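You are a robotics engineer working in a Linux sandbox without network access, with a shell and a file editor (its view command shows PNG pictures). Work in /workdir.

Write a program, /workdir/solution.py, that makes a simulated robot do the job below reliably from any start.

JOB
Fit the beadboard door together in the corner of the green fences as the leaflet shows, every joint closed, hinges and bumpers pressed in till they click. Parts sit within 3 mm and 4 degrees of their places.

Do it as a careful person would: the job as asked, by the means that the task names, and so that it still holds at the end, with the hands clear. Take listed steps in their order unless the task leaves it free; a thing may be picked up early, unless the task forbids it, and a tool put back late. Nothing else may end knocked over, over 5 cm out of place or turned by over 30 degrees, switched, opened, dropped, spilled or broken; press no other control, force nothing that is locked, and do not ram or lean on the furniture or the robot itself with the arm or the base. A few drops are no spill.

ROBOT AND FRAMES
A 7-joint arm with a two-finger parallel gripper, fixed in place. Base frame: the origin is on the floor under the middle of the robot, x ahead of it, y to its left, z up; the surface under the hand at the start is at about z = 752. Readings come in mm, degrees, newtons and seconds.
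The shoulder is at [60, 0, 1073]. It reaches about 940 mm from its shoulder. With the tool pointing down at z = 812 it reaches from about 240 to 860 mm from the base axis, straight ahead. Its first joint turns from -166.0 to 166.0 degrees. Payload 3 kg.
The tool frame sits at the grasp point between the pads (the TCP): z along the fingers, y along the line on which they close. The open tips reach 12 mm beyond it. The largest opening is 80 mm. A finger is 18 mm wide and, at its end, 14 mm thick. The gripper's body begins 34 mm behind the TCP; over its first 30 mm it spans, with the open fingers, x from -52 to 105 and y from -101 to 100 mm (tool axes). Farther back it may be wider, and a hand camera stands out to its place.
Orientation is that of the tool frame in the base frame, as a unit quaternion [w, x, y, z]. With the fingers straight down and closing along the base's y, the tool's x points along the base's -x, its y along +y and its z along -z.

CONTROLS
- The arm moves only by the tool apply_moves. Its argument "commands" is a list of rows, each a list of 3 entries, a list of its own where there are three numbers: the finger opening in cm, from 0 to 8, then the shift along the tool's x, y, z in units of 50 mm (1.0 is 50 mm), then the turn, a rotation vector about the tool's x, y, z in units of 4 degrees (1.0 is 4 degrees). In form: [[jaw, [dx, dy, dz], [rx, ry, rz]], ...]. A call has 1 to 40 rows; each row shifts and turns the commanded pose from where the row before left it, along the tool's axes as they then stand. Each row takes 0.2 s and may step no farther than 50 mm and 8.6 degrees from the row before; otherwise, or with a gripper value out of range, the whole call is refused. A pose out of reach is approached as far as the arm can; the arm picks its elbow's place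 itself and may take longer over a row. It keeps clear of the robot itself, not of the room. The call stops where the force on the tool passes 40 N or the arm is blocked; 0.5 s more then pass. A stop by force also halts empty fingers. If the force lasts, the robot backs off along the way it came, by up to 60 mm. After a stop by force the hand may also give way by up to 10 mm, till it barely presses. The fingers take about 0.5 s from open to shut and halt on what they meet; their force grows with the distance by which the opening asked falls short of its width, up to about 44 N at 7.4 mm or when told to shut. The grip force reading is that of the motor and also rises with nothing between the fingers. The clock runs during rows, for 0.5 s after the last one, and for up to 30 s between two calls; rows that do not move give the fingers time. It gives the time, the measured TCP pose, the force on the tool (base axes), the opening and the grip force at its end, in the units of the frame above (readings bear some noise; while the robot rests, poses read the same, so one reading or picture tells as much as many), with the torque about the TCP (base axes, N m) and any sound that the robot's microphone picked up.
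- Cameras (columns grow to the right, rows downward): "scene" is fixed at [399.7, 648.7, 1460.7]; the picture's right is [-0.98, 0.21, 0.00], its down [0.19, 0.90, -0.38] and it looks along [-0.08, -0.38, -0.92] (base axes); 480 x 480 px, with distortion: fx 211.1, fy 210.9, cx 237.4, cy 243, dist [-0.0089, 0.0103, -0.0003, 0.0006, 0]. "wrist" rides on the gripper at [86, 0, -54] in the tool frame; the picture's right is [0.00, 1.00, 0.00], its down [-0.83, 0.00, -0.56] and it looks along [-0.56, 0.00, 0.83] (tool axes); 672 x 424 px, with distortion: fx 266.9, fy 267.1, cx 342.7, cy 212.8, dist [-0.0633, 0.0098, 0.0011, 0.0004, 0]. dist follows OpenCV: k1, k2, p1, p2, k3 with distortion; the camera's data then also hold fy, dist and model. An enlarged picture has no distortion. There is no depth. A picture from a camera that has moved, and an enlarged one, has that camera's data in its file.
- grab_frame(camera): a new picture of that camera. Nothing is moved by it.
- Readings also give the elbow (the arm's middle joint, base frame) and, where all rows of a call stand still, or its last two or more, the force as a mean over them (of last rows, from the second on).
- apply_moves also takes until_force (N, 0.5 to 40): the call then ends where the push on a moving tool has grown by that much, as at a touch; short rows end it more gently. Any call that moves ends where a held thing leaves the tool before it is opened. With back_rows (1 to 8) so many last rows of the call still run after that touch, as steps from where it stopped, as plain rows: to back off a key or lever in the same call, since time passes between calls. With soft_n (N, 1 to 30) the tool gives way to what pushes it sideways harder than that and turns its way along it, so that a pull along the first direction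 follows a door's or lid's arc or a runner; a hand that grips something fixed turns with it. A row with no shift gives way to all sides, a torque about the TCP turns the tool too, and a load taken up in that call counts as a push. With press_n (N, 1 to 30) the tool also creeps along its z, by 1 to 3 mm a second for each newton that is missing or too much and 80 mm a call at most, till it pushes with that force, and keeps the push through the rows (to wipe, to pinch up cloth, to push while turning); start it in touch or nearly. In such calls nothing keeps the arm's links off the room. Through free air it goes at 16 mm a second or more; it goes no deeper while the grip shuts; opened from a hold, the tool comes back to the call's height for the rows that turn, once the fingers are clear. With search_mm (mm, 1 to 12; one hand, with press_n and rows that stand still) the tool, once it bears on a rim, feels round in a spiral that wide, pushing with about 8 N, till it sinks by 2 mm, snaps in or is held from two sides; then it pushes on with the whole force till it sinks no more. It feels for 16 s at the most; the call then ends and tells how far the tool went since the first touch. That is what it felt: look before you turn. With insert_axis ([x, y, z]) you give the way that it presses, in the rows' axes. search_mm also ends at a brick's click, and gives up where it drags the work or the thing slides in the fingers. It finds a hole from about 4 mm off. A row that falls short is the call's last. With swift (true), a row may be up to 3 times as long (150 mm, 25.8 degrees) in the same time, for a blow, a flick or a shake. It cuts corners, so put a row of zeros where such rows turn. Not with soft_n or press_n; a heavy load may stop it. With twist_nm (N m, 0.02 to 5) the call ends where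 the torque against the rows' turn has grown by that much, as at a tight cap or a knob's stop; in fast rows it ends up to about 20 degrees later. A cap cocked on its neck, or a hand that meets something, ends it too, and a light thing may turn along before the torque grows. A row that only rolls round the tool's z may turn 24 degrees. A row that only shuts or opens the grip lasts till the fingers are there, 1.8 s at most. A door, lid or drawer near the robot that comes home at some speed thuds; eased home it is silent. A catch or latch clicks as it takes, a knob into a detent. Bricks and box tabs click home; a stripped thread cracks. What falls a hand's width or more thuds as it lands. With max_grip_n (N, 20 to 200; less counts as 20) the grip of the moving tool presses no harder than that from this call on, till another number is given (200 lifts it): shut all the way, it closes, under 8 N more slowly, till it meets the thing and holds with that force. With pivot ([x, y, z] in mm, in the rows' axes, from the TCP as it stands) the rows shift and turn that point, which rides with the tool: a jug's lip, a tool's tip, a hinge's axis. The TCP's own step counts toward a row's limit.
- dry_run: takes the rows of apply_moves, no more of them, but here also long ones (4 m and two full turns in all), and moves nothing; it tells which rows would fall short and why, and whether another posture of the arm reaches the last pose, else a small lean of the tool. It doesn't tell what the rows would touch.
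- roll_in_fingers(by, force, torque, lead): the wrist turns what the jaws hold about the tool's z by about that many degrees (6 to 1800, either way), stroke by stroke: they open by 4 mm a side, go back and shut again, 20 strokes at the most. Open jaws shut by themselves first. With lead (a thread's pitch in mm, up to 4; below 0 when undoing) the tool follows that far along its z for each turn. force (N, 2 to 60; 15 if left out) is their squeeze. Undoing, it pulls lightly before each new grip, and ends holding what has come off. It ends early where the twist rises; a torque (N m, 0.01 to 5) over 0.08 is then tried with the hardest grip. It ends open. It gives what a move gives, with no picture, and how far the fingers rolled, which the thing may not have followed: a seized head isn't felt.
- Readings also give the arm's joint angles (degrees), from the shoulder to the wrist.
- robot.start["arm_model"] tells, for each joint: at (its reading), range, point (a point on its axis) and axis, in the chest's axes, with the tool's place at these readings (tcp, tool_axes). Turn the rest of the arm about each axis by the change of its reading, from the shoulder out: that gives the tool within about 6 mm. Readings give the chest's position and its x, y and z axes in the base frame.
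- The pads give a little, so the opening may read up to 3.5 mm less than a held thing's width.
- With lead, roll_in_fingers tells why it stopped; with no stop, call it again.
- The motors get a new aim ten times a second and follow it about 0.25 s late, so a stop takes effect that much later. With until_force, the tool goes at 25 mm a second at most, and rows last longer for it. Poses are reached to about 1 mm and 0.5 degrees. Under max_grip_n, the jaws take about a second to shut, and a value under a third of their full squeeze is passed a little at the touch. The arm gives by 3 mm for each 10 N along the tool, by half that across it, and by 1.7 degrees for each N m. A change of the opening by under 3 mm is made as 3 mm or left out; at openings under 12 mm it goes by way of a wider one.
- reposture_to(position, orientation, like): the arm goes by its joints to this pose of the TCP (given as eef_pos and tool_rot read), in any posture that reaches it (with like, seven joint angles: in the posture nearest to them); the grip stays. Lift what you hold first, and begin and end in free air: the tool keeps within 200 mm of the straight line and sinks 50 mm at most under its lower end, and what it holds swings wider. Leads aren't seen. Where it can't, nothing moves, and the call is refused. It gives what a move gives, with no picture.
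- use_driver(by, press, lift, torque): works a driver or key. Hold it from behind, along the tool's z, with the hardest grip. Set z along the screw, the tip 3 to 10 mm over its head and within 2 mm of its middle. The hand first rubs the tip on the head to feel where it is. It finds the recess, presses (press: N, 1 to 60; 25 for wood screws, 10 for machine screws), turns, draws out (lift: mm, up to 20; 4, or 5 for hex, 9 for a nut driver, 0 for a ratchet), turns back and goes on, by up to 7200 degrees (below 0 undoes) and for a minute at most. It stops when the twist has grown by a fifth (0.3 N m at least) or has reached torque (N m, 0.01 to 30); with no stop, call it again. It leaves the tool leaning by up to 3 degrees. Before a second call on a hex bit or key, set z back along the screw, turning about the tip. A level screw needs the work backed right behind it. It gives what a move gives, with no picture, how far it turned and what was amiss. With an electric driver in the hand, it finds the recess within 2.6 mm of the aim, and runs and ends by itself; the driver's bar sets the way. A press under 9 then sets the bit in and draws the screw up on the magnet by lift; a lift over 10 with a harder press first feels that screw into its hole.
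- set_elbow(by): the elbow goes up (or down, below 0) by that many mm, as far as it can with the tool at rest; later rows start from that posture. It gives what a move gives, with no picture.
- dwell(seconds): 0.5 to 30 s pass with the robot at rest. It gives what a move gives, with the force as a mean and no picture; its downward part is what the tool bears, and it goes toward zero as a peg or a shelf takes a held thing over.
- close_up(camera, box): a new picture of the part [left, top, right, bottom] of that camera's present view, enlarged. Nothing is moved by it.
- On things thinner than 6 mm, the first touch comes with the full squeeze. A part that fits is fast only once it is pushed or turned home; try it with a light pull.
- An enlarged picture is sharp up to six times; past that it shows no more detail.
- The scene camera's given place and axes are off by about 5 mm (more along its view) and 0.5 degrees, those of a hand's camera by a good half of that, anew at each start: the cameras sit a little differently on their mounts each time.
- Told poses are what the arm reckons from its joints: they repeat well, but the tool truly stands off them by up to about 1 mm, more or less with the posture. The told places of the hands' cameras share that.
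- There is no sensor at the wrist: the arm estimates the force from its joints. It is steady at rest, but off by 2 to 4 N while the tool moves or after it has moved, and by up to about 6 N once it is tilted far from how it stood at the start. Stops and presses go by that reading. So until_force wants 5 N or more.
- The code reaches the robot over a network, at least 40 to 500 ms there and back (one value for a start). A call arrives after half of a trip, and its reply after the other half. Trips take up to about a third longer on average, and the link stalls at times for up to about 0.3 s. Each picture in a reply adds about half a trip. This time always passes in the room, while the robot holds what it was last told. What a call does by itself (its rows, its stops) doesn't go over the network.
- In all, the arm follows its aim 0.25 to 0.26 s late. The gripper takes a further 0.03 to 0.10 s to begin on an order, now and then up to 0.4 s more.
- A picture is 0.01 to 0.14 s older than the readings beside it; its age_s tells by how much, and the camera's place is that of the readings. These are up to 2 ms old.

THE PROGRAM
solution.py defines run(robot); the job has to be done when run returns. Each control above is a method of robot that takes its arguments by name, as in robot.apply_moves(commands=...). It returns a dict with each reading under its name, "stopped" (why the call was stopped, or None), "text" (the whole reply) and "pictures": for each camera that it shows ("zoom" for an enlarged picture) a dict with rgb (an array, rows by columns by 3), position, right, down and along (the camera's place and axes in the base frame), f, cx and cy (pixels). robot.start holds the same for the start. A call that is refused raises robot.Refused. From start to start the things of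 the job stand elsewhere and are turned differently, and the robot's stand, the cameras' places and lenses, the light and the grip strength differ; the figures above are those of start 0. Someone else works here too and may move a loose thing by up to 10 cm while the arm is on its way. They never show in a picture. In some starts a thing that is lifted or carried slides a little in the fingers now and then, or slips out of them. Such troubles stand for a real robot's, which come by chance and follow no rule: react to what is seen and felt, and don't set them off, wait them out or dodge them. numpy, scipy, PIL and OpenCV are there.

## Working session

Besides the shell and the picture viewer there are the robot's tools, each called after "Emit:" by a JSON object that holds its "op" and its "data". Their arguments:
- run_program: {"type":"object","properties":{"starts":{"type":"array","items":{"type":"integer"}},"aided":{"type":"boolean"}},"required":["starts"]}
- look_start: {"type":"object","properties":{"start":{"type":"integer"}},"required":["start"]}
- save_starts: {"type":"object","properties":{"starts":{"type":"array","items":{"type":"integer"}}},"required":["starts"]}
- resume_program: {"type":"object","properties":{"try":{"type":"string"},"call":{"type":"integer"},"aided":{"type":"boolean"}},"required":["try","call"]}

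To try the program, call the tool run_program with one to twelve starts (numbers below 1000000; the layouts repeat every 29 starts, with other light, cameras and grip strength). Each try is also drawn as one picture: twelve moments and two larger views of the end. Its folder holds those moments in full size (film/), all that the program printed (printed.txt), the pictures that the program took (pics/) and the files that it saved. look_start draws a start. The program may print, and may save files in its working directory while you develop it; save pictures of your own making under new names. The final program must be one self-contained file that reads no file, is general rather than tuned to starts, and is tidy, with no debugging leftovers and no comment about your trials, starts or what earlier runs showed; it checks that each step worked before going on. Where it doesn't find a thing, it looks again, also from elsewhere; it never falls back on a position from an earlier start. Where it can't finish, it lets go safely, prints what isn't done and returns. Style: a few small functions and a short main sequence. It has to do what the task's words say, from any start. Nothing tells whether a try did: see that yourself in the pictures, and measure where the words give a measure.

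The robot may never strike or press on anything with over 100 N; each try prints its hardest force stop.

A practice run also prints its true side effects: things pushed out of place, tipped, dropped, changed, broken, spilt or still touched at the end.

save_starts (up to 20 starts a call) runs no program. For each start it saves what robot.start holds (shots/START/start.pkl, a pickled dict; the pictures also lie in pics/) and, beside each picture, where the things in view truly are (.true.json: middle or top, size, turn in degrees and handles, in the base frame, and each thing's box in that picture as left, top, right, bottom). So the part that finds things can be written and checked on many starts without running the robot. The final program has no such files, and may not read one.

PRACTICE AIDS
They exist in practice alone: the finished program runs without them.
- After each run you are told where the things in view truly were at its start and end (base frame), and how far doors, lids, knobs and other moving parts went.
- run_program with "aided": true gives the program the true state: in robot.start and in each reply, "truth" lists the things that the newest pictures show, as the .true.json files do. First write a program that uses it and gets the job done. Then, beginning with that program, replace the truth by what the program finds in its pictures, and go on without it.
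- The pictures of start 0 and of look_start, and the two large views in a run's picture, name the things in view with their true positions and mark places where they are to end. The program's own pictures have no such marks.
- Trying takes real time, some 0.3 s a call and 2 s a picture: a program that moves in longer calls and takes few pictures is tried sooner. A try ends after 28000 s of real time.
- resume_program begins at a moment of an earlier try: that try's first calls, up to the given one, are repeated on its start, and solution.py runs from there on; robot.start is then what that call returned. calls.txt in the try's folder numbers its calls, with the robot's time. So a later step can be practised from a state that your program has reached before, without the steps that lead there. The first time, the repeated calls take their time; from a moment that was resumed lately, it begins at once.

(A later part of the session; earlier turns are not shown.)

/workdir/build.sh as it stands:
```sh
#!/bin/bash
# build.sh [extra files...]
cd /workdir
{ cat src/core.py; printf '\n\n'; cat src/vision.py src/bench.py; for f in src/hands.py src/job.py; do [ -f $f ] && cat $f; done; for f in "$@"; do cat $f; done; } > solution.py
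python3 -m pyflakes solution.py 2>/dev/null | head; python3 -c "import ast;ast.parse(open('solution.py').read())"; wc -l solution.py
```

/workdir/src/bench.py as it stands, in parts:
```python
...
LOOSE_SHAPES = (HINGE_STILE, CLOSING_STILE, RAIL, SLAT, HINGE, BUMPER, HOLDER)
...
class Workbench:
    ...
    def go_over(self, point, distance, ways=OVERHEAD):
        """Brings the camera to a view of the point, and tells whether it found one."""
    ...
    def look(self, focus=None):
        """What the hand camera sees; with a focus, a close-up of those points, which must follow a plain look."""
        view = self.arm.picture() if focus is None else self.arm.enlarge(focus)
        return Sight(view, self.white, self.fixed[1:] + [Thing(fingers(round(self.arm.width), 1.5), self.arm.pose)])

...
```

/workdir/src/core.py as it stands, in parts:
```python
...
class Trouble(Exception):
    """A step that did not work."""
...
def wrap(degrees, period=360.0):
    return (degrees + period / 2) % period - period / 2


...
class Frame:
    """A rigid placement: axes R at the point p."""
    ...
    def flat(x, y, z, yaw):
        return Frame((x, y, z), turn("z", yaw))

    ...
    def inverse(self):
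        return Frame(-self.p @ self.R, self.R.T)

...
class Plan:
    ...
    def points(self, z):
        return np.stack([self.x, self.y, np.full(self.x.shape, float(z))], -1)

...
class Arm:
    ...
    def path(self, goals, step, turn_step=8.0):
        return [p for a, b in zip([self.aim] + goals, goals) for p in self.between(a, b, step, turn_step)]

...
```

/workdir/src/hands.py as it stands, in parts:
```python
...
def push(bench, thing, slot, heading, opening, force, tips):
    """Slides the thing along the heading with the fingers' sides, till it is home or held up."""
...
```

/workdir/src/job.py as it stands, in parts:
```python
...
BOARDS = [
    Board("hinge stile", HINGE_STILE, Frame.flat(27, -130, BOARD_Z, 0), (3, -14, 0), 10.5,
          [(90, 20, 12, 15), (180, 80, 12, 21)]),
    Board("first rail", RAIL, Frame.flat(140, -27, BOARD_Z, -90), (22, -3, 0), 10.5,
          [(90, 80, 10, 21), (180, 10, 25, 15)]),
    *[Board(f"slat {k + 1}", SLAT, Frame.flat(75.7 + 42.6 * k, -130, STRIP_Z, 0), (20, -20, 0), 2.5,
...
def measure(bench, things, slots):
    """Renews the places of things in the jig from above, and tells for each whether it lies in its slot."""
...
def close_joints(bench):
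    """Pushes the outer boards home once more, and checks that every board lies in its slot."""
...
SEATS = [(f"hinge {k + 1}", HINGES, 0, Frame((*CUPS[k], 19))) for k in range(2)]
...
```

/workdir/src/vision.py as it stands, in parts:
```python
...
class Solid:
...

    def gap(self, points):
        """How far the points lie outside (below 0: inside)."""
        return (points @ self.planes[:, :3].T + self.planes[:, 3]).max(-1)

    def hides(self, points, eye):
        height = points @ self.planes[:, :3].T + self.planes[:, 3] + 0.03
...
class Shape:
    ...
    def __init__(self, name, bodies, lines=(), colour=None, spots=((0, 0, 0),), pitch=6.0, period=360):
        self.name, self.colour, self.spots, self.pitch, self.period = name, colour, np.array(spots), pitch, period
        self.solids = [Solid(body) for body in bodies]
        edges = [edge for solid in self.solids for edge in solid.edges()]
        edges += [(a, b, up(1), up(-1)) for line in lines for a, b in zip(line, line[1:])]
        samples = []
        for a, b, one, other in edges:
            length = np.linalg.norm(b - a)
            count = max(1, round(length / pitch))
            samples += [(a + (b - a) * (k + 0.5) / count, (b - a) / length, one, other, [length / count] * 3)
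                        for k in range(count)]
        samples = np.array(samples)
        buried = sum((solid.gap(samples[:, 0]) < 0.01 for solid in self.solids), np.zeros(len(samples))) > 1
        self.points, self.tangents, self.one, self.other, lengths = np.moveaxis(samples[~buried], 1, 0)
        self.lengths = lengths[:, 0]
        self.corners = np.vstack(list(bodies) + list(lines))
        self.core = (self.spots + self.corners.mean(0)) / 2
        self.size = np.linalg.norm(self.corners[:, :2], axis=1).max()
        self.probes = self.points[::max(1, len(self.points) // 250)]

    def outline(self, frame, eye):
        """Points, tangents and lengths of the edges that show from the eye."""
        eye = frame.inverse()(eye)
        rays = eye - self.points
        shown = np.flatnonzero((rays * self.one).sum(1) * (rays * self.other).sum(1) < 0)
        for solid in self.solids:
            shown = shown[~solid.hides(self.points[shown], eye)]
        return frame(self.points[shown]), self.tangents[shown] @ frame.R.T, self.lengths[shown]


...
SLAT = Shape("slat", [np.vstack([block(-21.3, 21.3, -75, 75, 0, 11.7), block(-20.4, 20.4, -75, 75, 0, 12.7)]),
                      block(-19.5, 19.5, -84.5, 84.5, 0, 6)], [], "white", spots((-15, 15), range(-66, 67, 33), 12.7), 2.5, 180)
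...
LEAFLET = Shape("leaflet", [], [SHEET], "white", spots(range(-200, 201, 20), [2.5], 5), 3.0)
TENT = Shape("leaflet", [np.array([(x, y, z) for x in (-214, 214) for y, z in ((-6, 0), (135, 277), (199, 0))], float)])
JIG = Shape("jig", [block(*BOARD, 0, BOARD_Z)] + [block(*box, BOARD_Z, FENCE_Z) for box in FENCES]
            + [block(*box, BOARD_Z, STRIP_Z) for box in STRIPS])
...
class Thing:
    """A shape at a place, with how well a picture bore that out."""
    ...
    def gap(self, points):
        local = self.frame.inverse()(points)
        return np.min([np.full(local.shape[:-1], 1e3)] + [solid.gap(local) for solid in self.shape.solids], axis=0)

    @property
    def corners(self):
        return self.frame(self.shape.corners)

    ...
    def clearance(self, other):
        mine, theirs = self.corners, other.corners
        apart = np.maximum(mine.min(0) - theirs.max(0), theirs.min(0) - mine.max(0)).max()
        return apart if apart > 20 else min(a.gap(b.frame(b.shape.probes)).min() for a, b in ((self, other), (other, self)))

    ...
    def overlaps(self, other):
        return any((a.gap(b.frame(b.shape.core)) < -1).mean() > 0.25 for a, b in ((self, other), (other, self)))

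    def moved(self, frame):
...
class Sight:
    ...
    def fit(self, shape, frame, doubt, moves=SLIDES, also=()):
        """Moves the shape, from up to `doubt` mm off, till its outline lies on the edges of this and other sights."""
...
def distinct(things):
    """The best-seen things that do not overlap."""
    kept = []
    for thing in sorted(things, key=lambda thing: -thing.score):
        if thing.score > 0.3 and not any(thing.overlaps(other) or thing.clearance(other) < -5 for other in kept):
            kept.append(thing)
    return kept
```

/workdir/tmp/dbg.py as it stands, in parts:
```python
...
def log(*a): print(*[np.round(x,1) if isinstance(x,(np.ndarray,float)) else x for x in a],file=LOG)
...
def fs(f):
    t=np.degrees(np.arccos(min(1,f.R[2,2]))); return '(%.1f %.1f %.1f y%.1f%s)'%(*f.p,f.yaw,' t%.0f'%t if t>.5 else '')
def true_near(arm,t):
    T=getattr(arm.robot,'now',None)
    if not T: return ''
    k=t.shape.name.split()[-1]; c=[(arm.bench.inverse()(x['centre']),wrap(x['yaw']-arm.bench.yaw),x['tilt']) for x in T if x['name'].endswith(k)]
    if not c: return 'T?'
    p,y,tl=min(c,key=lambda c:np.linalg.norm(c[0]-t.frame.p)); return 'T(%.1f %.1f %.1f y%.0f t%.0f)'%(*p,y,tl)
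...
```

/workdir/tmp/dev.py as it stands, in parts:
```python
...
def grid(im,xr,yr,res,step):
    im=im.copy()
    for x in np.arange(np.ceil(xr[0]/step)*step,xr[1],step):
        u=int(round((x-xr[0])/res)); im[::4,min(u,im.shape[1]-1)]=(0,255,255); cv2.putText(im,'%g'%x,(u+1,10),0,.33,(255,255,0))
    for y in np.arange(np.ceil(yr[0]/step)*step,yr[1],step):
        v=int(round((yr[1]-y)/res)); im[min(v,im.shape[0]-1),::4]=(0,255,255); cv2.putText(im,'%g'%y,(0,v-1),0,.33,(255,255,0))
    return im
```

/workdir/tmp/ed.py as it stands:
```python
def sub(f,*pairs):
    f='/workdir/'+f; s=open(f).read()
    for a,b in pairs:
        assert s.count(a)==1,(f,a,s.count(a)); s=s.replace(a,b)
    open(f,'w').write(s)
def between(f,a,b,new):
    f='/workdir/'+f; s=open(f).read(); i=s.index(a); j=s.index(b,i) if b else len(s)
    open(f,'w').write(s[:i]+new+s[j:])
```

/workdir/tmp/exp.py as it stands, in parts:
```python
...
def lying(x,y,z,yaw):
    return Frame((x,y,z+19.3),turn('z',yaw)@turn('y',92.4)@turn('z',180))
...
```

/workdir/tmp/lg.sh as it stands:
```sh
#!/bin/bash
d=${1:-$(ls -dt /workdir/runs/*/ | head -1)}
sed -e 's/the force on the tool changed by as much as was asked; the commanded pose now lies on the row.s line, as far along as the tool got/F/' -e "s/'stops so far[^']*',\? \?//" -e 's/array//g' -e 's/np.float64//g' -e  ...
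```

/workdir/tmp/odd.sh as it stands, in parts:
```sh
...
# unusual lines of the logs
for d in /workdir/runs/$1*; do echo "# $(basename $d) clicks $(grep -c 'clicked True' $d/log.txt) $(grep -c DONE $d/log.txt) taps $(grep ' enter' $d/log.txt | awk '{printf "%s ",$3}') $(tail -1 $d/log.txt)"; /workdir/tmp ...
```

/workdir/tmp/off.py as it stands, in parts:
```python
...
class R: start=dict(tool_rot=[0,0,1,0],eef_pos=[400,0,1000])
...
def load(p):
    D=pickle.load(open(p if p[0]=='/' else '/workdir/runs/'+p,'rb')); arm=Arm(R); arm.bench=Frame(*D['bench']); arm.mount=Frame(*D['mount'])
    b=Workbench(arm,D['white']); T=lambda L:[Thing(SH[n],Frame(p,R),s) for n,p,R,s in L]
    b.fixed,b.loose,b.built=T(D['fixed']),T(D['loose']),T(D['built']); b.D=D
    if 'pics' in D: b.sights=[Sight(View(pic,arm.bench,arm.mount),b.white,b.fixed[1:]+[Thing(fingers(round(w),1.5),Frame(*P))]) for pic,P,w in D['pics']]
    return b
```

```bash
cd /workdir; cat src/job.py; cat tmp/dbg.py
```

```text
# ---------------------------------------------------------------- the boards

# A board is laid down at an offset from its slot and then pushed: (heading, opening, force, fingertip height).
Board = collections.namedtuple("Board", "name shape slot offset tips pushes")
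BOARDS = [
    Board("hinge stile", HINGE_STILE, Frame.flat(27, -130, BOARD_Z, 0), (3, -14, 0), 10.5,
          [(90, 20, 12, 15), (180, 80, 12, 21)]),
    Board("first rail", RAIL, Frame.flat(140, -27, BOARD_Z, -90), (22, -3, 0), 10.5,
          [(90, 80, 10, 21), (180, 10, 25, 15)]),
    *[Board(f"slat {k + 1}", SLAT, Frame.flat(75.7 + 42.6 * k, -130, STRIP_Z, 0), (20, -20, 0), 2.5,
            [(180, 80, 8, 21 if k < 3 else 20), (90, 0, 20, 15)]) for k in range(4)],
    Board("second rail", RAIL, Frame.flat(140, -233, BOARD_Z, 90), (22, -29, 0), 4.0,
          [(180, 10, 20, 15), (90, 80, 25, 15)]),
    Board("closing stile", CLOSING_STILE, Frame.flat(253, -130, BOARD_Z, 180), (30, -14, 0), 4.0,
          [(90, 10, 10, 15), (180, 80, 30, 15)]),
]


def measure(bench, things, slots):
    """Renews the places of things in the jig from above, and tells for each whether it lies in its slot."""
    if not bench.go_over(np.mean([slot.p for slot in slots], axis=0), 260):
        raise Trouble("there is no way to a view of the door")
    sight, verdicts = bench.look(), []
    for thing, slot in zip(things, slots):
        frames = [slot, Frame.flat(*thing.frame.p[:2], slot.p[2], thing.frame.yaw)]
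        seen = max((sight.fit(thing.shape, frame, 5) for frame in frames), key=lambda fit: fit.score)
        thing.frame, thing.score = seen.frame, seen.score
        verdicts.append(seen.score > 0.5 and np.linalg.norm(seen.frame.p - slot.p) < 2.5
                        and abs(wrap(seen.frame.yaw - slot.yaw, thing.shape.period)) < 2)
    return verdicts


def push_home(bench, board, thing):
    """Pushes the board into its slot, harder each time, and tells whether it is then seen there."""
    for extra in (0, 4, 8):
        for heading, opening, force, tips in board.pushes:
            push(bench, thing, board.slot, heading, opening, force + extra, tips)
        if all(measure(bench, [thing], [board.slot])):
            return True
    return False


def fit_board(bench, board):
    targets = [board.slot.nudged(board.offset, up(yaw)) for yaw in range(0, 360, board.shape.period)]
    for _ in range(3):
        thing = bring(bench, board.shape, board.tips, targets)
        if push_home(bench, board, thing):
            bench.loose.remove(thing)
            bench.built.append(thing)
            return
        bench.look_for(thing)
    raise Trouble(f"the {board.name} does not go home")


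def close_joints(bench):
    """Pushes the outer boards home once more, and checks that every board lies in its slot."""
    boards = list(zip(BOARDS, bench.built))
    for _ in range(3):
        for board, thing in boards[-2:]:
            for stroke in board.pushes:
                push(bench, thing, board.slot, *stroke)
        if all(measure(bench, bench.built[:len(BOARDS)], [board.slot for board in BOARDS])):
            return
    raise Trouble("not every board is seen in its slot")


# ---------------------------------------------------------------- the hinges and bumpers

# A fitting is laid on the door first, and taken again there in a slanted grip that lets it be turned upright.
Fitting = collections.namedtuple("Fitting", "shape lying stage tips hold opening width entry top")
HINGES = Fitting(HINGE, HINGE_LYING, Frame.flat(175, -130, DOOR_Z, 0), 2.0,
                 tool_pose((20, 0, 15.6), 0, 48), 34, 17.6, 11.5, (-9, 0, 69.5))
BUMPERS = Fitting(BUMPER, BUMPER_LYING, Frame.flat(262, -130, DOOR_Z, 0), 1.2,
                  tool_pose((7.95, 0, 14.2), 0, 62), 26, 11.5, 7.8, (0, 0, 4.8))
# (name, fitting, index of its stile among the boards, its seat on that stile)
SEATS = [(f"hinge {k + 1}", HINGES, 0, Frame((*CUPS[k], 19))) for k in range(2)]
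SEATS += [(f"bumper {k + 1}", BUMPERS, -1, Frame.flat(*BUMPER_HOLES[k], 22.7, 180 - 90 * k)) for k in range(2)]
TAPS = [np.zeros(3)] + [radius * unit(way) for radius, step in ((1.2, 60), (2.3, 30), (3.4, 20))
                        for way in range(0, 360, step)]


def hold_slanted(bench, fitting):
    grasp = Grasp(0, 0, fitting.hold, Thing(fitting.shape, fitting.hold.inverse()), fitting.opening, fitting.width)
    for _ in range(6):
        thing = bring(bench, fitting.shape, fitting.tips, [fitting.stage.nudged(0, up(yaw)) for yaw in (0, -12, 12)])
        if (abs(thing.frame.yaw) < 25 and thing.frame.R[2, 2] > 0.99
                and bench.fits(thing.frame @ grasp.pose, grasp.opening, -1, thing) and try_grasp(bench, thing, grasp, 4)):
            return
    raise Trouble(f"the {fitting.shape.name} could not be taken in the slanted grip")


def sits_true(bench, fitting):
    """Whether a close-up shows the fitting where it should be in the fingers."""
    thing = bench.held.moved(bench.arm.pose @ bench.held.frame)
    bench.look()
    seen = bench.look(thing.surroundings).fit(thing.shape, thing.frame, 2, ALL_WAYS)
    slide = seen.frame(fitting.lying.p) - thing.frame(fitting.lying.p)
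    return seen.score > 0.6 and np.linalg.norm(slide) < 3 and seen.frame.R[2, 0] > np.cos(np.radians(5))


def enter(arm, seated, entry):
    """Taps round till the fitting sinks into its hole."""
    for shift in TAPS:
        aim = seated.shifted(shift)
        arm.move(aim.shifted(up(entry + 3)), rest=1)
        arm.move(aim.shifted(up(entry - 7)), until_force=6, step=1)
        if arm.pose.p[2] < seated.p[2] + entry - 3 or arm.width < 5:
            return True
        arm.rise(3)
    return False


def press(bench, top):
    """Presses on this point with the shut fingers, and tells whether a click has been heard."""
    arm, pose = bench.arm, tool_pose(top + up(TIP), 135)
    arm.move(arm.aim.at(max(arm.aim.p[2], top[2] + 35)), rest=1)
    arm.jaw = 0
    if bench.travel(pose.shifted(up(HOVER))):
        for force in (30, 38):
            if "snap" not in arm.heard:
                arm.move(pose.shifted(up(10)), until_force=8)
                arm.move(pose.shifted(up(-14)), until_force=force, step=1.5)
                arm.move(arm.pose.shifted(up(4)))
        arm.rise(HOVER)
    return "snap" in arm.heard


def fit_fitting(bench, fitting, index, hole):
    arm, stile = bench.arm, bench.built[:len(BOARDS)][index]
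    for _ in range(6):
        measure(bench, [stile], [BOARDS[index].slot])
        seat = stile.frame @ hole @ fitting.lying.inverse()
        hold_slanted(bench, fitting)
        if not carry(bench, seat.shifted(up(fitting.entry + 13))):
            continue
        arm.heard = ""
        if not sits_true(bench, fitting) or not enter(arm, seat @ fitting.hold, fitting.entry):
            lay(bench, fitting.stage)
            continue
        thing = let_go(bench, 12)
        if press(bench, (stile.frame @ hole)(fitting.top)):
            bench.loose.remove(thing)
            bench.built.append(thing.moved(seat))
            return
        bench.look_for(thing)
    raise Trouble(f"the {fitting.shape.name} does not click into its hole")


# ---------------------------------------------------------------- the job

def set_up(arm):
    find_jig(arm)
    bench = Workbench(arm, measure_jig(arm))
    bench.find_leaflet()
    bench.survey()
    return bench


def give_up(arm, bench):
    """Sets down what is held and lifts the hand clear."""
    if bench and bench.held:
        arm.move(arm.aim.at(TIP), until_force=7, step=4)
        let_go(bench)
    arm.rise(40)


def run(robot):
    steps = [(board.name, fit_board, board) for board in BOARDS]
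    steps += [(name, fit_fitting, *seat) for name, *seat in SEATS] + [("closing the joints", close_joints)]
    arm, bench = Arm(robot), None
    try:
        bench = set_up(arm)
        while steps:
            _, action, *details = steps[0]
            action(bench, *details)
            del steps[0]
        print("The door is fitted together.")
    except (Trouble, robot.Refused) as trouble:
        give_up(arm, bench)
        print(f"Stopped: {trouble}. Not done: {', '.join(step[0] for step in steps)}.")


# ---- debug
import pickle, time, traceback
LOG=open('log.txt','w',buffering=1)
def log(*a): print(*[np.round(x,1) if isinstance(x,(np.ndarray,float)) else x for x in a],file=LOG)
np.set_printoptions(suppress=True)
class Tap:
    def __init__(s,r): s.r=r; s.start=r.start; s.Refused=r.Refused; s.last=None; s.n=0
    def __getattr__(s,k):
        def f(**kw):
            try: r=getattr(s.r,k)(**kw)
            except s.Refused as e: log('NOTE refused',k,str(e)[:200]); raise
            finally: s.n+=1
            if 'truth' in r and k in('grab_frame','close_up'): s.now=r['truth']
            if k in('grab_frame','close_up'): s.last=r['pictures']
            if k=='dry_run' and 'would fall short' in r: s.why=str(r['would fall short'])[:110]
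            return r
        return f
def st(arm,tag):
    r=arm.reading
    log(tag,'n',arm.robot.n,'p',arm.pose.p.round(),'a',tool_angles(arm.pose).round(),'F',arm.force.round(),'w',arm.width,'J',np.round(r['joint angles']))
_mv=Arm.move
def _move(self,*g,**k):
    s=_mv(self,*g,**k)
    if s and 'as much as was asked' not in s: st(self,'!!STOP '+s[:50])
    snd=[l for l in self.reading['text'].split('\n') if 'heard' in l]
    if snd: log('   SOUND',snd)
    return s
Arm.move=_move
_str=Arm.straighten
def _straight(a):
    j=np.round(a.reading['joint angles']); _str(a); k=np.round(a.reading['joint angles'])
    if abs(j[2])>55 or abs(k[2])>35: log('NOTE straighten',j,k)
Arm.straighten=_straight
def fs(f):
    t=np.degrees(np.arccos(min(1,f.R[2,2]))); return '(%.1f %.1f %.1f y%.1f%s)'%(*f.p,f.yaw,' t%.0f'%t if t>.5 else '')
def true_near(arm,t):
    T=getattr(arm.robot,'now',None)
    if not T: return ''
    k=t.shape.name.split()[-1]; c=[(arm.bench.inverse()(x['centre']),wrap(x['yaw']-arm.bench.yaw),x['tilt']) for x in T if x['name'].endswith(k)]
    if not c: return 'T?'
    p,y,tl=min(c,key=lambda c:np.linalg.norm(c[0]-t.frame.p)); return 'T(%.1f %.1f %.1f y%.0f t%.0f)'%(*p,y,tl)
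def wrapf(owner,name,pre=None,post=None):
    f=owner[name] if isinstance(owner,dict) else getattr(owner,name)
    def g(*a,**k):
        if pre: pre(*a,**k)
        r=f(*a,**k)
        if post: post(r,*a,**k)
        return r
    if isinstance(owner,dict): owner[name]=g
    else: setattr(owner,name,g)
G=globals(); FITS=[]; NS=[0]; SIGHTS=[]
def snap(sight,things,tag):
    v=sight.view; im=v.rgb.astype(np.uint8).copy()
    for t in things:
        P,_,_=t.shape.outline(t.frame,v.camera.p)
        for u in v.project(P):
            if 0<=u[0]<im.shape[1]-1 and 0<=u[1]<im.shape[0]-1: im[int(u[1]+.5),int(u[0]+.5)]=(0,255,255)
    NS[0]+=1; cv2.imwrite('ov_%03d_%s.jpg'%(NS[0],tag.replace(' ','_')),im[:,:,::-1],[1,92])
def _pf(r,s,*a,**k): FITS.append((s,r)); del FITS[:-30]
wrapf(Sight,'fit',post=_pf)
def _pl(r,b,*a): SIGHTS.append((r,list(b.arm.robot.last.values())[0],b.arm.pose,b.arm.width)); del SIGHTS[:-6]
wrapf(Workbench,'look',post=_pl)
def near(b,m,r=150): return ['%s %.2f %s'%(t.shape.name,t.score,fs(t.frame)) for t in b.loose if np.abs(t.frame.p-m)[:2].max()<r]
def _lf(b,t):
    if getattr(b,'_st',None):
        s,r=FITS[-2]; log('  NOT there',r.shape.name,'score %.2f'%r.score,fs(r.frame),'%.2f'%FITS[-1][1].score,'was',b._st,true_near(b.arm,r)); snap(s,[r],'gone'); b._st=None
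    else: log('  LOST',t.shape.name,fs(t.frame))
wrapf(Workbench,'look_for',pre=_lf)
wrapf(Workbench,'scan',post=lambda r,b,m,*a: getattr(b,'_surveyed',0) and log('  scan',m.round(),near(b,m)))
def pack(b):
    T=lambda L:[(t.shape.name,t.frame.p,t.frame.R,t.score) for t in L]
    return dict(bench=(b.arm.bench.p,b.arm.bench.R),mount=(b.arm.mount.p,b.arm.mount.R),white=b.white,fixed=T(b.fixed),loose=T(b.loose),built=T(b.built))
def pics(idx): return [(SIGHTS[i][1],(SIGHTS[i][2].p,SIGHTS[i][2].R),SIGHTS[i][3]) for i in idx]
def _sk0(b,sh,m,*a): b._t=time.process_time(); b._pk=pack(b)
def _sk(r,b,sh,m,*a):
    L=[t for t in b.loose if t.shape is sh and np.abs(t.frame.p-m)[:2].max()<170]
    log('  SEEK',sh.name,m.round(),['%.2f %s %s'%(t.score,fs(t.frame),true_near(b.arm,t)) for t in L] or true_near(b.arm,Thing(sh,Frame(m))),'cpu %d'%(time.process_time()-b._t),'n',b.arm.robot.n)
    for i in (-3,-1): snap(SIGHTS[i][0],L,'seek')
    pickle.dump(dict(b._pk,pics=pics((-3,-1)),shape=sh.name,middle=m,truth=getattr(b.arm.robot,'now',None)),open('seek_%d.pkl'%b.arm.robot.n,'wb'))
wrapf(Workbench,'seek',_sk0,_sk)
def _ps(r,b,*a):
    b._surveyed=1; c=collections.Counter(t.shape.name for t in b.loose)
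    log('survey n',b.arm.robot.n,'' if [c[s.name] for s in LOOSE_SHAPES[:6]]==[1,1,2,4,2,2] else 'NOTE %s'%dict(c),'; '.join('%s %.2f %s'%(t.shape.name[:9],t.score,t.frame.p[:2].round()) for t in b.loose[::-1]+b.fixed[1:]))
wrapf(Workbench,'survey',post=_ps)
def _s0(b,t,*a,**k): b._st=fs(t.frame)
def _s1(r,b,t,*a,**k):
    if r: s,f=FITS[-1]; log('  there',t.shape.name,'%.2f'%f.score,b._st,'->',fs(t.frame),true_near(b.arm,t)); snap(s,[f],t.shape.name)
    b._st=None
wrapf(Workbench,'still_there',_s0,_s1)
def _tr(r,b,g,*a,**k):
    if not r and not (b.held and b.arm.width<5): log('  travel FAILED',g.p.round(),tool_angles(g).round(),'from',b.arm.aim.p.round(),getattr(b.arm.robot,'why',''))
    b.arm.robot.why=''
wrapf(Workbench,'travel',post=_tr)
def state(b,tag):
    pickle.dump(pack(b),open('state_%d.pkl'%b.arm.robot.n,'wb'))
    log('==',tag,'n',b.arm.robot.n,'t',b.arm.reading['time_s'])
def _pu0(b,t,*a): b._f=t.frame
def _pu(r,b,t,s,h,*a): log('  push',h,'%.1f'%((s.p-t.frame.p)@unit(h)) if t.frame is not b._f else 'NOTE none')
wrapf(G,'push',_pu0,_pu)
def _g0(b,t,g,*a): log('  grip cost %d'%g.cost,tool_angles(t.frame@g.pose).round())
wrapf(G,'grip',_g0,lambda r,b,t,g,*a: r or log('  grip False'))
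wrapf(G,'drag',pre=lambda b,t,p,s: log('  drag',t.shape.name,fs(t.frame),tool_angles(p).round(),s.round()))
wrapf(G,'plan_drag',post=lambda r,b,t,*a: r or log('  NOTE no drag',t.shape.name,fs(t.frame)))
wrapf(G,'let_go',pre=lambda b,*a,**k: log('  let go',fs(b.arm.pose@b.held.frame),'w',b.arm.width))
wrapf(G,'measure',post=lambda r,b,T,S: [log('  measured',ok,t.shape.name,'%.2f'%t.score,fs(t.frame),true_near(b.arm,t)) for t,ok in zip(T,r)])
wrapf(G,'fit_board',pre=lambda b,bd,*a: state(b,bd.name))
wrapf(G,'fit_fitting',pre=lambda b,f,*a: state(b,f.shape.name))
wrapf(G,'close_joints',pre=lambda b: state(b,'close'),post=lambda r,b: log('DONE'))
wrapf(G,'give_up',pre=lambda a,b: (log('Trouble',traceback.format_exc()[-300:]),b and state(b,'gave up')))
def _lu(r,b,f):
    s,h=FITS[-1]; nom=b.arm.pose@b.held.frame; snap(s,[h],'lineup')
    log('  sits',r,'%.2f'%h.score,h.frame(f.lying.p)-nom(f.lying.p),Rotation.from_matrix(h.frame.R@nom.R.T).as_rotvec(True),'w',b.arm.width)
wrapf(G,'sits_true',post=_lu)
def _en(arm,seated,entry):
    rise=Arm.rise; T=[]
    Arm.rise=lambda a,h: (T.append(round(float(a.pose.p[2]-seated.p[2]),1)),rise(a,h))
    r=_enter(arm,seated,entry); Arm.rise=rise
    log('  enter',r,len(T),T[:4],'at',arm.pose.p-seated.p,'F',arm.force); return r
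_enter=enter; enter=_en
wrapf(G,'press',post=lambda r,b,s: log('  clicked',r))
wrapf(G,'turn_over',lambda b,t: log('  NOTE turn over',fs(t.frame)),lambda r,b,t: r or log('  NOTE no turn'))
RESUME=None; DROPS=0; RNG=None
def _c0(b,place):
    global RNG
    RNG=RNG or np.random.default_rng(int(abs(b.arm.bench.p[0])*1000))
    p=DROPS[b.held.shape.name] if isinstance(DROPS,dict) else DROPS
    b.arm.robot.drop=RNG.random() if RNG.random()<p else None
    b._w=b.arm.width
wrapf(G,'carry',_c0)
def _am(s,commands,**k):
    f=Tap.__getattr__(s,'apply_moves'); d=s.__dict__.pop('drop',None)
    if d is None: return f(commands=commands,**k)
    n=max(1,int(d*(len(commands)-2))); rows=[[min(8,s.wide/10+1.2) if i>=n else c[0],c[1],c[2]] for i,c in enumerate(commands[:n+2])]
    f(commands=rows); r=f(commands=[[0,[0,0,0],[0,0,0]]]*5); r['stopped']='FORCED drop %d/%d'%(n,len(commands)); return r
Tap.apply_moves=_am
wrapf(G,'carry',lambda b,p: setattr(b.arm.robot,'wide',b.arm.width))
def _resume(arm):
    D=pickle.load(open('/workdir/runs/%s/state_%d.pkl'%RESUME,'rb')); arm.bench=Frame(*D['bench']); arm.mount=Frame(*D['mount']); arm.robot.n=RESUME[1]
    b=Workbench(arm,D['white']); S={s.name:s for s in LOOSE_SHAPES+(TENT,JIG)}; b._surveyed=1
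    T=lambda L:[Thing(S[n],Frame(p,R),s) for n,p,R,s in L]
    b.fixed,b.loose,b.built=T(D['fixed']),T(D['loose']),T(D['built'])
    skip=[len(b.built)]
    def sk(f):
        def g(*a):
            if skip[0]: skip[0]-=1
            else: f(*a)
        return g
    G['_fb'],G['_ff']=sk(G['_fb']),sk(G['_ff'])
    return b
_fb,_ff=fit_board,fit_fitting
def fit_board(*a): _fb(*a)
def fit_fitting(*a): _ff(*a)
_su=set_up
def set_up(arm): return _resume(arm) if RESUME else _su(arm)
_run=run
def _dog(*a): raise KeyError('cpu watchdog')
def run(robot):
    import signal,resource
    try: signal.signal(signal.SIGVTALRM,_dog); signal.setitimer(signal.ITIMER_VIRTUAL,500)
    except Exception as e: log('NOTE no watchdog',e); resource.setrlimit(resource.RLIMIT_CPU,(700,700))
    try: _run(Tap(robot))
    except Exception: log(traceback.format_exc()[-600:]); print(traceback.format_exc()[-100:])
    log('cpu',time.process_time())
```

```bash
cd /workdir; ls runs; cat tmp/odd.sh; cat tmp/ed.py; cat tmp/off.py; for d in runs/02[3-6]*; do grep -HE "enter|sits" $d/log.txt | sed 's#runs/##; s#/log.txt##'; done | cut -c1-150
```

```text
018_start1
018_start14
019_start11
019_start12
019_start13
019_start2
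019_start21
019_start22
019_start25
019_start27
019_start28
019_start6
019_start7
019_start9
020_start27
021_start27
022_start0
022_start1
022_start10
022_start3
022_start4
022_start5
022_start6
022_start8
023_start1
024_start1
024_start6
025_start0
025_start1
025_start10
025_start2
025_start3
025_start4
025_start5
025_start6
026_start0
026_start1
026_start10
026_start2
026_start3
026_start4
026_start5
026_start6
#!/bin/bash
# unusual lines of the logs
for d in /workdir/runs/$1*; do echo "# $(basename $d) clicks $(grep -c 'clicked True' $d/log.txt) $(grep -c DONE $d/log.txt) taps $(grep ' enter' $d/log.txt | awk '{printf "%s ",$3}') $(tail -1 $d/log.txt)"; /workdir/tmp/lg.sh $d | awk '/^==/{h=$0} /STOP|NOT|FAILED|False|Trouble|Error|thud|drag|LOST|SEEK/{if(h){print h;h=""}; print}' | cut -c1-${2:-170} | uniq | head -${3:-14}; done
def sub(f,*pairs):
    f='/workdir/'+f; s=open(f).read()
    for a,b in pairs:
        assert s.count(a)==1,(f,a,s.count(a)); s=s.replace(a,b)
    open(f,'w').write(s)
def between(f,a,b,new):
    f='/workdir/'+f; s=open(f).read(); i=s.index(a); j=s.index(b,i) if b else len(s)
    open(f,'w').write(s[:i]+new+s[j:])
import pickle,glob,time,sys,os
os.environ['OMP_NUM_THREADS']='1'
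for f in ('core','vision','bench','hands','job'): exec(open('/workdir/src/%s.py'%f).read())
np.set_printoptions(suppress=True,precision=1)
class R: start=dict(tool_rot=[0,0,1,0],eef_pos=[400,0,1000])
SH={s.name:s for s in LOOSE_SHAPES+(TENT,JIG)}
def fs(f):
    t=np.degrees(np.arccos(min(1,f.R[2,2]))); return '(%.1f %.1f %.1f y%.1f%s)'%(*f.p,f.yaw,' t%.0f'%t if t>.5 else '')
def load(p):
    D=pickle.load(open(p if p[0]=='/' else '/workdir/runs/'+p,'rb')); arm=Arm(R); arm.bench=Frame(*D['bench']); arm.mount=Frame(*D['mount'])
    b=Workbench(arm,D['white']); T=lambda L:[Thing(SH[n],Frame(p,R),s) for n,p,R,s in L]
    b.fixed,b.loose,b.built=T(D['fixed']),T(D['loose']),T(D['built']); b.D=D
    if 'pics' in D: b.sights=[Sight(View(pic,arm.bench,arm.mount),b.white,b.fixed[1:]+[Thing(fingers(round(w),1.5),Frame(*P))]) for pic,P,w in D['pics']]
    return b
025_start0:  sits True 0.87 [-0.5  0.5  0.7] [-0.2  0.4  0.6] w 17.6
025_start0:  enter True 5 [9.0, 9.8, 9.9, 10.7] at [-0.2 -0.7  8.4] F [-1.1  1.4 -0.6]
025_start1:  sits True 0.85 [ 0.5 -0.1 -0.5] [-0.   0.3  0.4] w 17.8
025_start1:  enter True 0 [] at [-0.6  0.3  3.7] F [-1.1 -1.  -0.2]
025_start1:  sits True 0.85 [ 0.8 -0.  -0.8] [-0.1  0.4  0. ] w 17.8
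025_start1:  enter True 4 [11.0, 11.9, 10.8, 10.5] at [-1.4  0.3  4.3] F [-1.5 -2.6  1.1]
025_start1:  sits True 0.84 [ 1.3 -0.3 -0.4] [-0.1  0.1  0.1] w 17.8
025_start1:  enter True 0 [] at [-1.  -0.3  4.6] F [-1.8 -2.1  1.2]
025_start10:  sits True 0.83 [0.2 0.6 0.3] [-0.1  0.2  0.8] w 17.7
025_start10:  enter True 0 [] at [-0.3 -0.4  4.1] F [-1.3 -1.8  0.8]
025_start10:  sits True 0.87 [0.8 0.3 1.1] [-0.2 -0.1  0.8] w 17.7
025_start10:  enter True 0 [] at [ 0.1 -0.1  5. ] F [-3.1 -3.5  3.1]
025_start10:  sits True 0.87 [-0.5  0.9  0.7] [ 0.5 -0.   0.4] w 17.4
025_start10:  enter True 6 [10.0, 10.3, 10.0, 10.6] at [ 0.3 -0.6  5.3] F [ 0.1 -1.8  0.9]
025_start10:  sits True 0.88 [-0.3  0.4  1.6] [-0.   0.2  0.7] w 17.7
025_start10:  enter True 0 [] at [ 0.4 -0.   7.9] F [ 0.6 -1.6 -1. ]
025_start10:  sits True 0.85 [-0.3  1.1  0.4] [ 0.6 -0.3  0.3] w 17.4
025_start10:  enter True 6 [8.8, 9.0, 8.8, 10.7] at [ 0.1 -1.1  8.1] F [ 0.3 -1.   0.8]
025_start10:  sits True 0.86 [0.5 0.4 0.9] [ 0.1 -0.4  0.3] w 17.7
025_start10:  enter True 0 [] at [-0.  -0.5  4.9] F [-1.4 -2.3  0.1]
025_start3:  sits True 0.85 [-0.1 -0.9  0.6] [-0.  -0.1  0.3] w 17.6
025_start3:  enter True 0 [] at [-0.2 -0.   3.6] F [-0.1 -0.7 -0.3]
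025_start3:  sits True 0.85 [-0.2 -0.7  1.2] [-0.1 -0.1  0.2] w 17.5
025_start3:  enter True 0 [] at [-0.2 -0.1  4.3] F [-0.6 -0.4 -1. ]
025_start3:  sits True 0.87 [ 0.5 -0.8  0.9] [-0.  -0.2  0.3] w 17.6
025_start3:  enter True 0 [] at [ 0.  -0.1  4.9] F [-0.1 -1.3 -0.7]
025_start5:  sits True 0.86 [-0.  -0.4  0.1] [ 0.1  0.7 -0.1] w 17.6
025_start5:  enter True 0 [] at [-0.1 -0.5  4. ] F [-0.1  2.2 -1.6]
025_start6:  sits True 0.84 [ 0.5 -0.6  0. ] [-0.1  0.2 -0.2] w 17.7
025_start6:  enter True 0 [] at [-0.5 -0.7  4.2] F [0.8 0.4 1.5]
025_start6:  sits True 0.85 [ 0.4 -0.4 -0.8] [ 0.   0.  -0.2] w 17.7
025_start6:  enter True 0 [] at [-0.8  0.2  4.6] F [ 0.4 -0.5 -0.1]
025_start6:  sits True 0.85 [ 0.6 -0.3 -0.7] [ 0.2  0.2 -0.2] w 17.7
025_start6:  enter True 0 [] at [ 0.  -0.1  4.3] F [-0.4  0.  -1.3]
025_start6:  sits True 0.84 [ 0.2 -0.5 -0.3] [-0.   0.4  0.1] w 17.7
025_start6:  enter True 0 [] at [-0.1 -0.3  4.1] F [ 0.1  0.1 -0.8]
025_start6:  sits True 0.85 [-0.  -0.6 -0.1] [0.  0.2 0. ] w 17.7
025_start6:  enter True 0 [] at [-0.7 -0.6  4.1] F [0.1 0.6 0. ]
025_start6:  sits True 0.84 [ 0.3 -0.6 -0.4] [-0.1  0.1  0. ] w 17.7
025_start6:  enter True 4 [10.9, 11.9, 11.6, 9.7] at [-1.   0.1  5. ] F [-0.3  2.5 -1. ]
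026_start1:  sits True 0.84 [ 0.6 -0.3 -0.3] [-0.1  0.4  0.6] w 17.8
026_start1:  enter True 4 [9.3, 11.0, 10.1, 10.2] at [-1.5  0.3  4.3] F [-1.3 -2.1  0.2]
026_start1:  sits True 0.88 [-0.1 -0.2 -0.2] [0.  0.1 0.2] w 17.5
026_start1:  enter True 0 [] at [-0.2  0.2  3.9] F [-1.4 -1.7  0.9]
026_start1:  sits True 0.96 [ 2.3 -0.5 -0. ] [-0.3  0.2 -5.5] w 11.5
026_start1:  enter True 4 [8.5, 8.3, 8.4, 7.9] at [-0.8 -0.3  3. ] F [-2.  -1.3  1.8]
026_start1:  sits True 0.88 [ 0.7 -0.7 -0.5] [ 0.6  0.6 -4.2] w 11.5
026_start1:  enter True 3 [8.5, 8.5, 8.5] at [-1.1  1.2  3. ] F [-0.4 -1.6  0.5]
026_start10:  sits True 0.86 [-0.8  0.4  0.7] [0.2 0.8 0.9] w 17.7
026_start10:  enter True 5 [8.8, 10.0, 9.9, 11.0] at [ 0.  -1.1  4.8] F [ 0.6 -2.3  1.2]
026_start10:  sits True 0.85 [-0.5  0.6  0.4] [ 0.5 -0.3  0. ] w 17.4
026_start10:  enter True 0 [] at [-0.1 -0.6  5.4] F [-0.6 -2.3  1.5]
026_start10:  sits True 0.96 [2.1 0.3 1.1] [ 0.7 -0.8 -5.4] w 11.7
026_start10:  enter True 4 [7.2, 7.3, 7.4, 7.1] at [-1.  -0.3  3.4] F [-0.2 -1.3  2.6]
026_start10:  sits False 0.33 [-0.6 -0.4  1.5] [-0.3  0.1 -3.7] w 11.4
026_start10:  sits False 0.46 [-0.4 -0.5  0.5] [ 0.1  0.5 -5.2] w 11.4
026_start10:  sits False 0.51 [-0.4 -0.7  0.2] [-0.4  0.6 -5.7] w 11.4
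026_start10:  sits True 0.61 [-0.5 -0.5  1.3] [-1.3  0.1 -4.9] w 11.4
026_start10:  enter True 0 [] at [-0.1 -0.4  3.5] F [-0.4 -0.1  2.7]
026_start2:  sits True 0.83 [ 1.1 -0.5  0.2] [ 0.  -0.5  0.1] w 17.7
026_start2:  enter True 3 [9.9, 11.1, 10.9] at [-1.2  0.7  4.7] F [-2.1  1.5 -1.2]
026_start2:  sits True 0.87 [-0.8 -1.2  0. ] [-0.3  0.2 -0.2] w 17.7
026_start2:  enter True 0 [] at [-0.   0.4  4.4] F [-1.1  1.6  0.6]
026_start2:  sits True 0.96 [-1.1 -0.7 -0.2] [ 1.3 -1.7 -0.3] w 11.7
026_start2:  enter True 13 [7.4, 7.3, 7.3, 7.4] at [-2.5 -0.3  3. ] F [-3.9  0.5  1.9]
026_start2:  sits True 0.90 [ 0.  -1.4  0.6] [-0.5  0.9  2.6] w 11.5
026_start2:  enter True 0 [] at [ 0.2 -0.2  3. ] F [-2.7  1.6  1.8]
026_start6:  sits True 0.77 [2.3 0.  0.3] [ 0.7 -2.1 -1.3] w 17.7
026_start6:  enter True 4 [10.2, 12.5, 10.7, 10.0] at [-0.7  0.1  4. ] F [ 0.4 -1.2  1.5]
026_start6:  sits True 0.84 [ 1.3 -0.8  0.1] [0.1 0.3 0. ] w 17.7
026_start6:  enter True 13 [9.6, 10.7, 9.7, 9.2] at [-2.4  0.   4.8] F [1.1 1.5 1.4]
026_start6:  sits True 0.95 [ 2.6 -0.7 -0.1] [-0.1 -0.3 -3. ] w 11.6
026_start6:  enter True 13 [8.4, 8.3, 8.6, 8.4] at [-1.8 -0.2  2.8] F [-0.8  1.3  2.3]
026_start6:  sits True 0.88 [ 0.1 -2.2 -0.1] [ 0.1  0.2 -2.7] w 11.6
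026_start6:  enter True 0 [] at [-0.7 -0.4  2.7] F [-1.6 -2.5  0.8]
```

```bash
cd /workdir; for s in 1 2 6 10; do echo "# $s"; sed -n '/== close/,$p' runs/026_start$s/log.txt | head -14 | cut -c1-150; done; grep -h measured runs/026*/log.txt | awk '{print $2,$3,$4,$5}' | sort | head -0; ls runs/026_start1 | head -20; cat runs/026_start1/printed.txt | head
```

```text
# 1
== close n 604 t 984.1
  push 180 NOTE none
  push 90 -1.5
  push 90 -0.7
  push 180 -1.8
  measured True hinge stile 0.51 (27.0 -129.6 12.0 y-0.1) T(26.1 -129.8 20.7 y0 t0)
  measured False rail 0.37 (140.8 -26.5 12.0 y-90.0) T(139.2 -26.5 20.7 y-90 t0)
  measured True slat 0.77 (76.0 -128.8 18.5 y0.0) T(74.9 -129.0 24.7 y0 t0)
  measured True slat 0.78 (120.3 -128.7 18.5 y0.1) T(118.1 -129.7 24.7 y-180 t0)
  measured False slat 0.77 (163.1 -128.7 18.5 y0.1) T(160.5 -129.7 24.7 y0 t0)
  measured True slat 0.78 (204.3 -129.5 18.5 y0.1) T(202.9 -129.7 24.7 y0 t0)
  measured False rail 0.37 (141.1 -231.7 12.0 y90.1) T(139.3 -232.9 20.7 y90 t0)
  measured True closing stile 0.58 (252.2 -129.5 12.0 y-179.9) T(252.4 -129.6 20.7 y-180 t0)
  push 180 NOTE none
# 2
== close n 575 t 1109.1
  push 180 NOTE none
  push 90 -2.0
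  push 90 -1.3
  push 180 -0.9
  measured True hinge stile 0.55 (27.1 -129.9 12.0 y0.0) T(27.5 -130.1 20.7 y0 t0)
  measured False rail 0.38 (140.7 -26.6 12.0 y-90.0) T(139.8 -26.0 20.7 y-90 t0)
  measured True slat 0.77 (75.8 -130.5 18.5 y-0.1) T(76.3 -129.3 24.7 y0 t0)
  measured True slat 0.78 (116.9 -130.4 18.5 y0.1) T(118.7 -129.3 24.7 y0 t0)
  measured True slat 0.78 (162.7 -130.3 18.5 y0.1) T(161.1 -129.3 24.7 y0 t0)
  measured True slat 0.77 (204.0 -130.2 18.5 y0.1) T(203.5 -129.2 24.7 y-180 t0)
  measured False rail 0.40 (141.4 -232.2 12.0 y90.1) T(140.7 -231.8 20.7 y90 t0)
  measured True closing stile 0.51 (252.6 -129.7 12.0 y-179.9) T(253.0 -129.2 20.7 y-180 t0)
  push 180 NOTE none
# 6
== close n 678 t 1124.8
  push 180 NOTE none
  push 90 -1.5
  push 90 -0.6
  push 180 -1.7
  measured True hinge stile 0.51 (27.0 -130.3 12.0 y0.1) T(26.6 -129.7 20.2 y-0 t0)
  measured False rail 0.37 (138.2 -26.8 12.0 y-89.9) T(139.8 -26.5 20.2 y-90 t0)
  measured True slat 0.77 (76.2 -130.6 18.5 y0.2) T(76.1 -129.7 24.2 y-0 t0)
  measured True slat 0.78 (118.5 -129.8 18.5 y-1.6) T(118.5 -129.7 24.2 y-0 t0)
  measured True slat 0.78 (163.0 -129.1 18.5 y0.1) T(160.9 -129.8 24.2 y180 t0)
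  measured True slat 0.78 (204.1 -129.3 18.5 y0.1) T(204.1 -129.1 24.2 y-0 t0)
  measured False rail 0.39 (141.1 -232.1 12.0 y90.1) T(140.4 -232.3 20.2 y90 t0)
  measured True closing stile 0.59 (252.3 -129.9 12.0 y-179.9) T(252.9 -129.9 20.2 y180 t0)
  push 180 NOTE none
# 10
== close n 683 t 1065.9
  push 180 NOTE none
  push 90 -0.7
  push 90 0.0
  push 180 -0.4
  measured False hinge stile 0.50 (27.0 -129.9 12.0 y0.1) T(27.5 -130.3 21.3 y-0 t0)
  measured False rail 0.39 (141.0 -26.3 12.0 y-90.0) T(140.7 -27.2 21.3 y-90 t0)
  measured True slat 0.77 (76.0 -130.9 18.5 y0.1) T(76.3 -129.6 25.3 y180 t0)
  measured True slat 0.78 (120.3 -130.6 18.5 y0.0) T(118.7 -129.7 25.3 y-0 t0)
  measured True slat 0.78 (163.0 -130.6 18.5 y0.0) T(161.8 -130.5 25.3 y180 t0)
  measured True slat 0.76 (204.2 -130.4 18.5 y-0.1) T(204.2 -130.5 25.3 y180 t0)
  measured False rail 0.40 (141.4 -232.2 12.0 y90.0) T(141.2 -233.0 21.3 y90 t0)
  measured True closing stile 0.51 (252.6 -129.7 12.0 y-179.9) T(253.7 -130.6 21.3 y180 t0)
  push 180 NOTE none
calls.txt
film
film.png
log.txt
ov_001_hinge_stile.jpg
ov_002_hinge_stile.jpg
ov_003_rail.jpg
ov_004_rail.jpg
ov_005_slat.jpg
ov_006_slat.jpg
ov_007_slat.jpg
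ov_008_slat.jpg
ov_009_slat.jpg
ov_010_slat.jpg
ov_011_slat.jpg
ov_012_slat.jpg
ov_013_slat.jpg
ov_014_rail.jpg
ov_015_rail.jpg
ov_016_gone.jpg
Stopped: not every board is seen in its slot. Not done: closing the joints.
```

```bash
cd /workdir; cat > tmp/e1.py <<'EOF'
from ed import *
sub('src/vision.py',
("""        self.core = (self.spots + self.corners.mean(0)) / 2
""","""        grid = np.array(list(itertools.product(*np.linspace(self.corners.min(0), self.corners.max(0), 12).T)))
        self.core = grid[self.gap(grid) < -1]
"""),
("""    def outline(self, frame, eye):
""","""    def gap(self, points):
        return np.min([np.full(points.shape[:-1], 1e3)] + [solid.gap(points) for solid in self.solids], axis=0)

    def outline(self, frame, eye):
"""),
("""        local = self.frame.inverse()(points)
        return np.min([np.full(local.shape[:-1], 1e3)] + [solid.gap(local) for solid in self.shape.solids], axis=0)
""","""        return self.shape.gap(self.frame.inverse()(points))
"""),
("""        return any((a.gap(b.frame(b.shape.core)) < -1).mean() > 0.25 for a, b in ((self, other), (other, self)))
""","""        return any((a.gap(b.frame(b.shape.core)) < -1).sum() > 0.25 * len(b.shape.core)
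                   for a, b in ((self, other), (other, self)))
"""))
between('src/job.py','def measure(','def push_home','''def measure(bench, things, slots, least_score=0.5):
    """Renews the places of things in the jig from above, and tells whether all lie in their slots."""
    if not bench.go_over(np.mean([slot.p for slot in slots], axis=0), 260):
        raise Trouble("there is no way to a view of the door")
    sight = bench.look()
    for thing, slot in zip(things, slots):
        frames = [slot, Frame.flat(*thing.frame.p[:2], slot.p[2], thing.frame.yaw)]
        seen = max((sight.fit(thing.shape, frame, 5) for frame in frames), key=lambda fit: fit.score)
        thing.frame, thing.score = seen.frame, seen.score
    return all(thing.score > least_score and np.linalg.norm(thing.frame.p - slot.p) < 2.5
               and abs(wrap(thing.frame.yaw - slot.yaw, thing.shape.period)) < 2 for thing, slot in zip(things, slots))


''')
sub('src/job.py',("if all(measure(bench, [thing], [board.slot])):","if measure(bench, [thing], [board.slot]):"),
("for way in range(0, 360, step)]","for way in range(180, 540, step)]"))
between('src/job.py','def close_joints','# ------------','''def close_joints(bench):
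    """Pushes the outer boards home once more, and checks the stiles and rails, which hold the slats between them."""
    frame = [(board, thing) for board, thing in zip(BOARDS, bench.built) if board.shape is not SLAT]
    for _ in range(3):
        for board, thing in frame[-2:]:
            push(bench, thing, board.slot, *board.pushes[-1])
        if measure(bench, [thing for _, thing in frame], [board.slot for board, _ in frame], 0.25):
            return
    raise Trouble("not every board is seen in its slot")


''')
sub('src/job.py',
('''    return seen.score > 0.6 and np.linalg.norm(slide) < 3 and seen.frame.R[2, 0] > np.cos(np.radians(5))
''','''    return (seen.score > fitting.least_score and np.linalg.norm(slide) < 3.5
            and seen.frame.R[2, 0] > np.cos(np.radians(5)))
'''),
('"shape lying stage tips hold opening width entry top"','"shape lying stage tips hold opening width least_score entry top"'),
('34, 17.6, 11.5,','34, 17.6, 0.6, 11.5,'),('26, 11.5, 7.8,','26, 11.5, 0.25, 7.8,'))
sub('tmp/dbg.py',("del FITS[:-30]","del FITS[:-2]"),("del SIGHTS[:-6]","del SIGHTS[:-3]"),
("""post=lambda r,b,T,S: [log('  measured',ok,t.shape.name,'%.2f'%t.score,fs(t.frame),true_near(b.arm,t)) for t,ok in zip(T,r)])""",
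"""post=lambda r,b,T,S,*a: [log('  measured',r,t.shape.name,'%.2f'%t.score,fs(t.frame),true_near(b.arm,t)) for t in T])"""),
("log('cpu',time.process_time())","log('cpu',time.process_time(),'MB',resource.getrusage(resource.RUSAGE_SELF).ru_maxrss//1024)"))
EOF
cd tmp && python3 e1.py && cd .. && ./build.sh tmp/dbg.py; cat > tmp/t15.py <<'EOF'
exec(open('/workdir/tmp/off.py').read())
for s in LOOSE_SHAPES+(TENT,JIG,LEAFLET): print(s.name,len(s.core))
for s in LOOSE_SHAPES:
    a=Thing(s,Frame.flat(500,-100,0,10))
    print(s.name,[a.overlaps(Thing(s,a.frame@Frame.flat(*d))) for d in ((0,0,0,0),(1,1,0,180),(3,3,0,5),(0,0,6,0),(s.size/2,0,0,0))])
J=Thing(JIG,Frame())
print('slat in jig',Thing(SLAT,Frame.flat(150,-130,0,0)).overlaps(J),Thing(SLAT,Frame.flat(150,-130,6,0)).overlaps(J),Thing(SLAT,Frame.flat(150,-130,12,0)).overlaps(J), Thing(SLAT,Frame.flat(150,-130,18.5,0)).overlaps(J))
B=[Thing(b.shape,b.slot) for b in BOARDS]
print([[int(a.overlaps(c)) for c in B+[J]] for a in B])
print([[round(a.clearance(c)) for c in B+[J]] for a in B])
for n,f,i,h in SEATS: print(n,Thing(f.shape,B[i].frame@h@f.lying.inverse()).overlaps(B[i]))
for p in sorted(glob.glob('/workdir/runs/026_start3/state_*.pkl'),key=os.path.getmtime)[-3:]:
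    b=load(p); print(p,len(b.loose),len(distinct(b.loose)),[t.shape.name for t in distinct(b.loose)])
EOF
timeout 200 python3 tmp/t15.py; free -m
```

```text
1467 solution.py
hinge stile 1000
closing stile 1000
rail 1000
slat 1000
hinge 118
bumper 348
holder 1000
leaflet 550
jig 530
leaflet 0
hinge stile [True, True, True, True, False]
closing stile [True, True, True, True, False]
rail [True, True, True, True, False]
slat [True, True, True, True, False]
hinge [True, True, True, True, True]
bumper [True, True, True, True, False]
holder [True, True, True, True, True]
slat in jig True True False False
[[1, 0, 0, 0, 0, 0, 0, 0, 0], [0, 1, 0, 0, 0, 0, 0, 0, 0], [0, 0, 1, 0, 0, 0, 0, 0, 0], [0, 0, 0, 1, 0, 0, 0, 0, 0], [0, 0, 0, 0, 1, 0, 0, 0, 0], [0, 0, 0, 0, 0, 1, 0, 0, 0], [0, 0, 0, 0, 0, 0, 1, 0, 0], [0, 0, 0, 0, 0, 0, 0, 1, 0]]
[[0, -8, 0, 43, 86, 128, -8, 172, 0], [-8, 0, -8, -8, -8, -8, 152, -8, 0], [0, -8, 0, 0, 43, 85, -8, 129, 0], [43, -8, 0, 0, 0, 43, -8, 86, 0], [86, -8, 43, 0, 0, 0, -8, 44, 0], [128, -8, 85, 43, 0, 0, -8, 1, 0], [-8, 152, -8, -8, -8, -8, 0, -8, 0], [172, -8, 129, 86, 44, 1, -8, 0, 0]]
hinge 1 True
hinge 2 True
bumper 1 False
bumper 2 False
/workdir/runs/026_start3/state_365.pkl 30 7 ['hinge stile', 'closing stile', 'bumper', 'rail', 'bumper', 'hinge', 'hinge']
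/workdir/runs/026_start3/state_397.pkl 29 6 ['hinge stile', 'closing stile', 'bumper', 'bumper', 'hinge', 'hinge']
/workdir/runs/026_start3/state_737.pkl 27 5 ['closing stile', 'bumper', 'bumper', 'hinge', 'hinge']
               total        used        free      shared  buff/cache   available
Mem:            3984         398        3510          13         303        3586
Swap:              0           0           0
```

```bash
cd /workdir; cat > tmp/e1.py <<'EOF'
from ed import *
sub('src/job.py',("""            push(bench, thing, board.slot, *board.pushes[-1])
""","""            for stroke in board.pushes:
                push(bench, thing, board.slot, *stroke)
"""))
EOF
cd tmp && python3 e1.py && cd .. && ./build.sh tmp/dbg.py; rm -rf runs/018* runs/019* runs/020* runs/021* runs/022* runs/023* runs/024*; df -h /workdir | tail -1
```

```text
1468 solution.py
/dev/vda        252G  2.4G   79G   3% /
```

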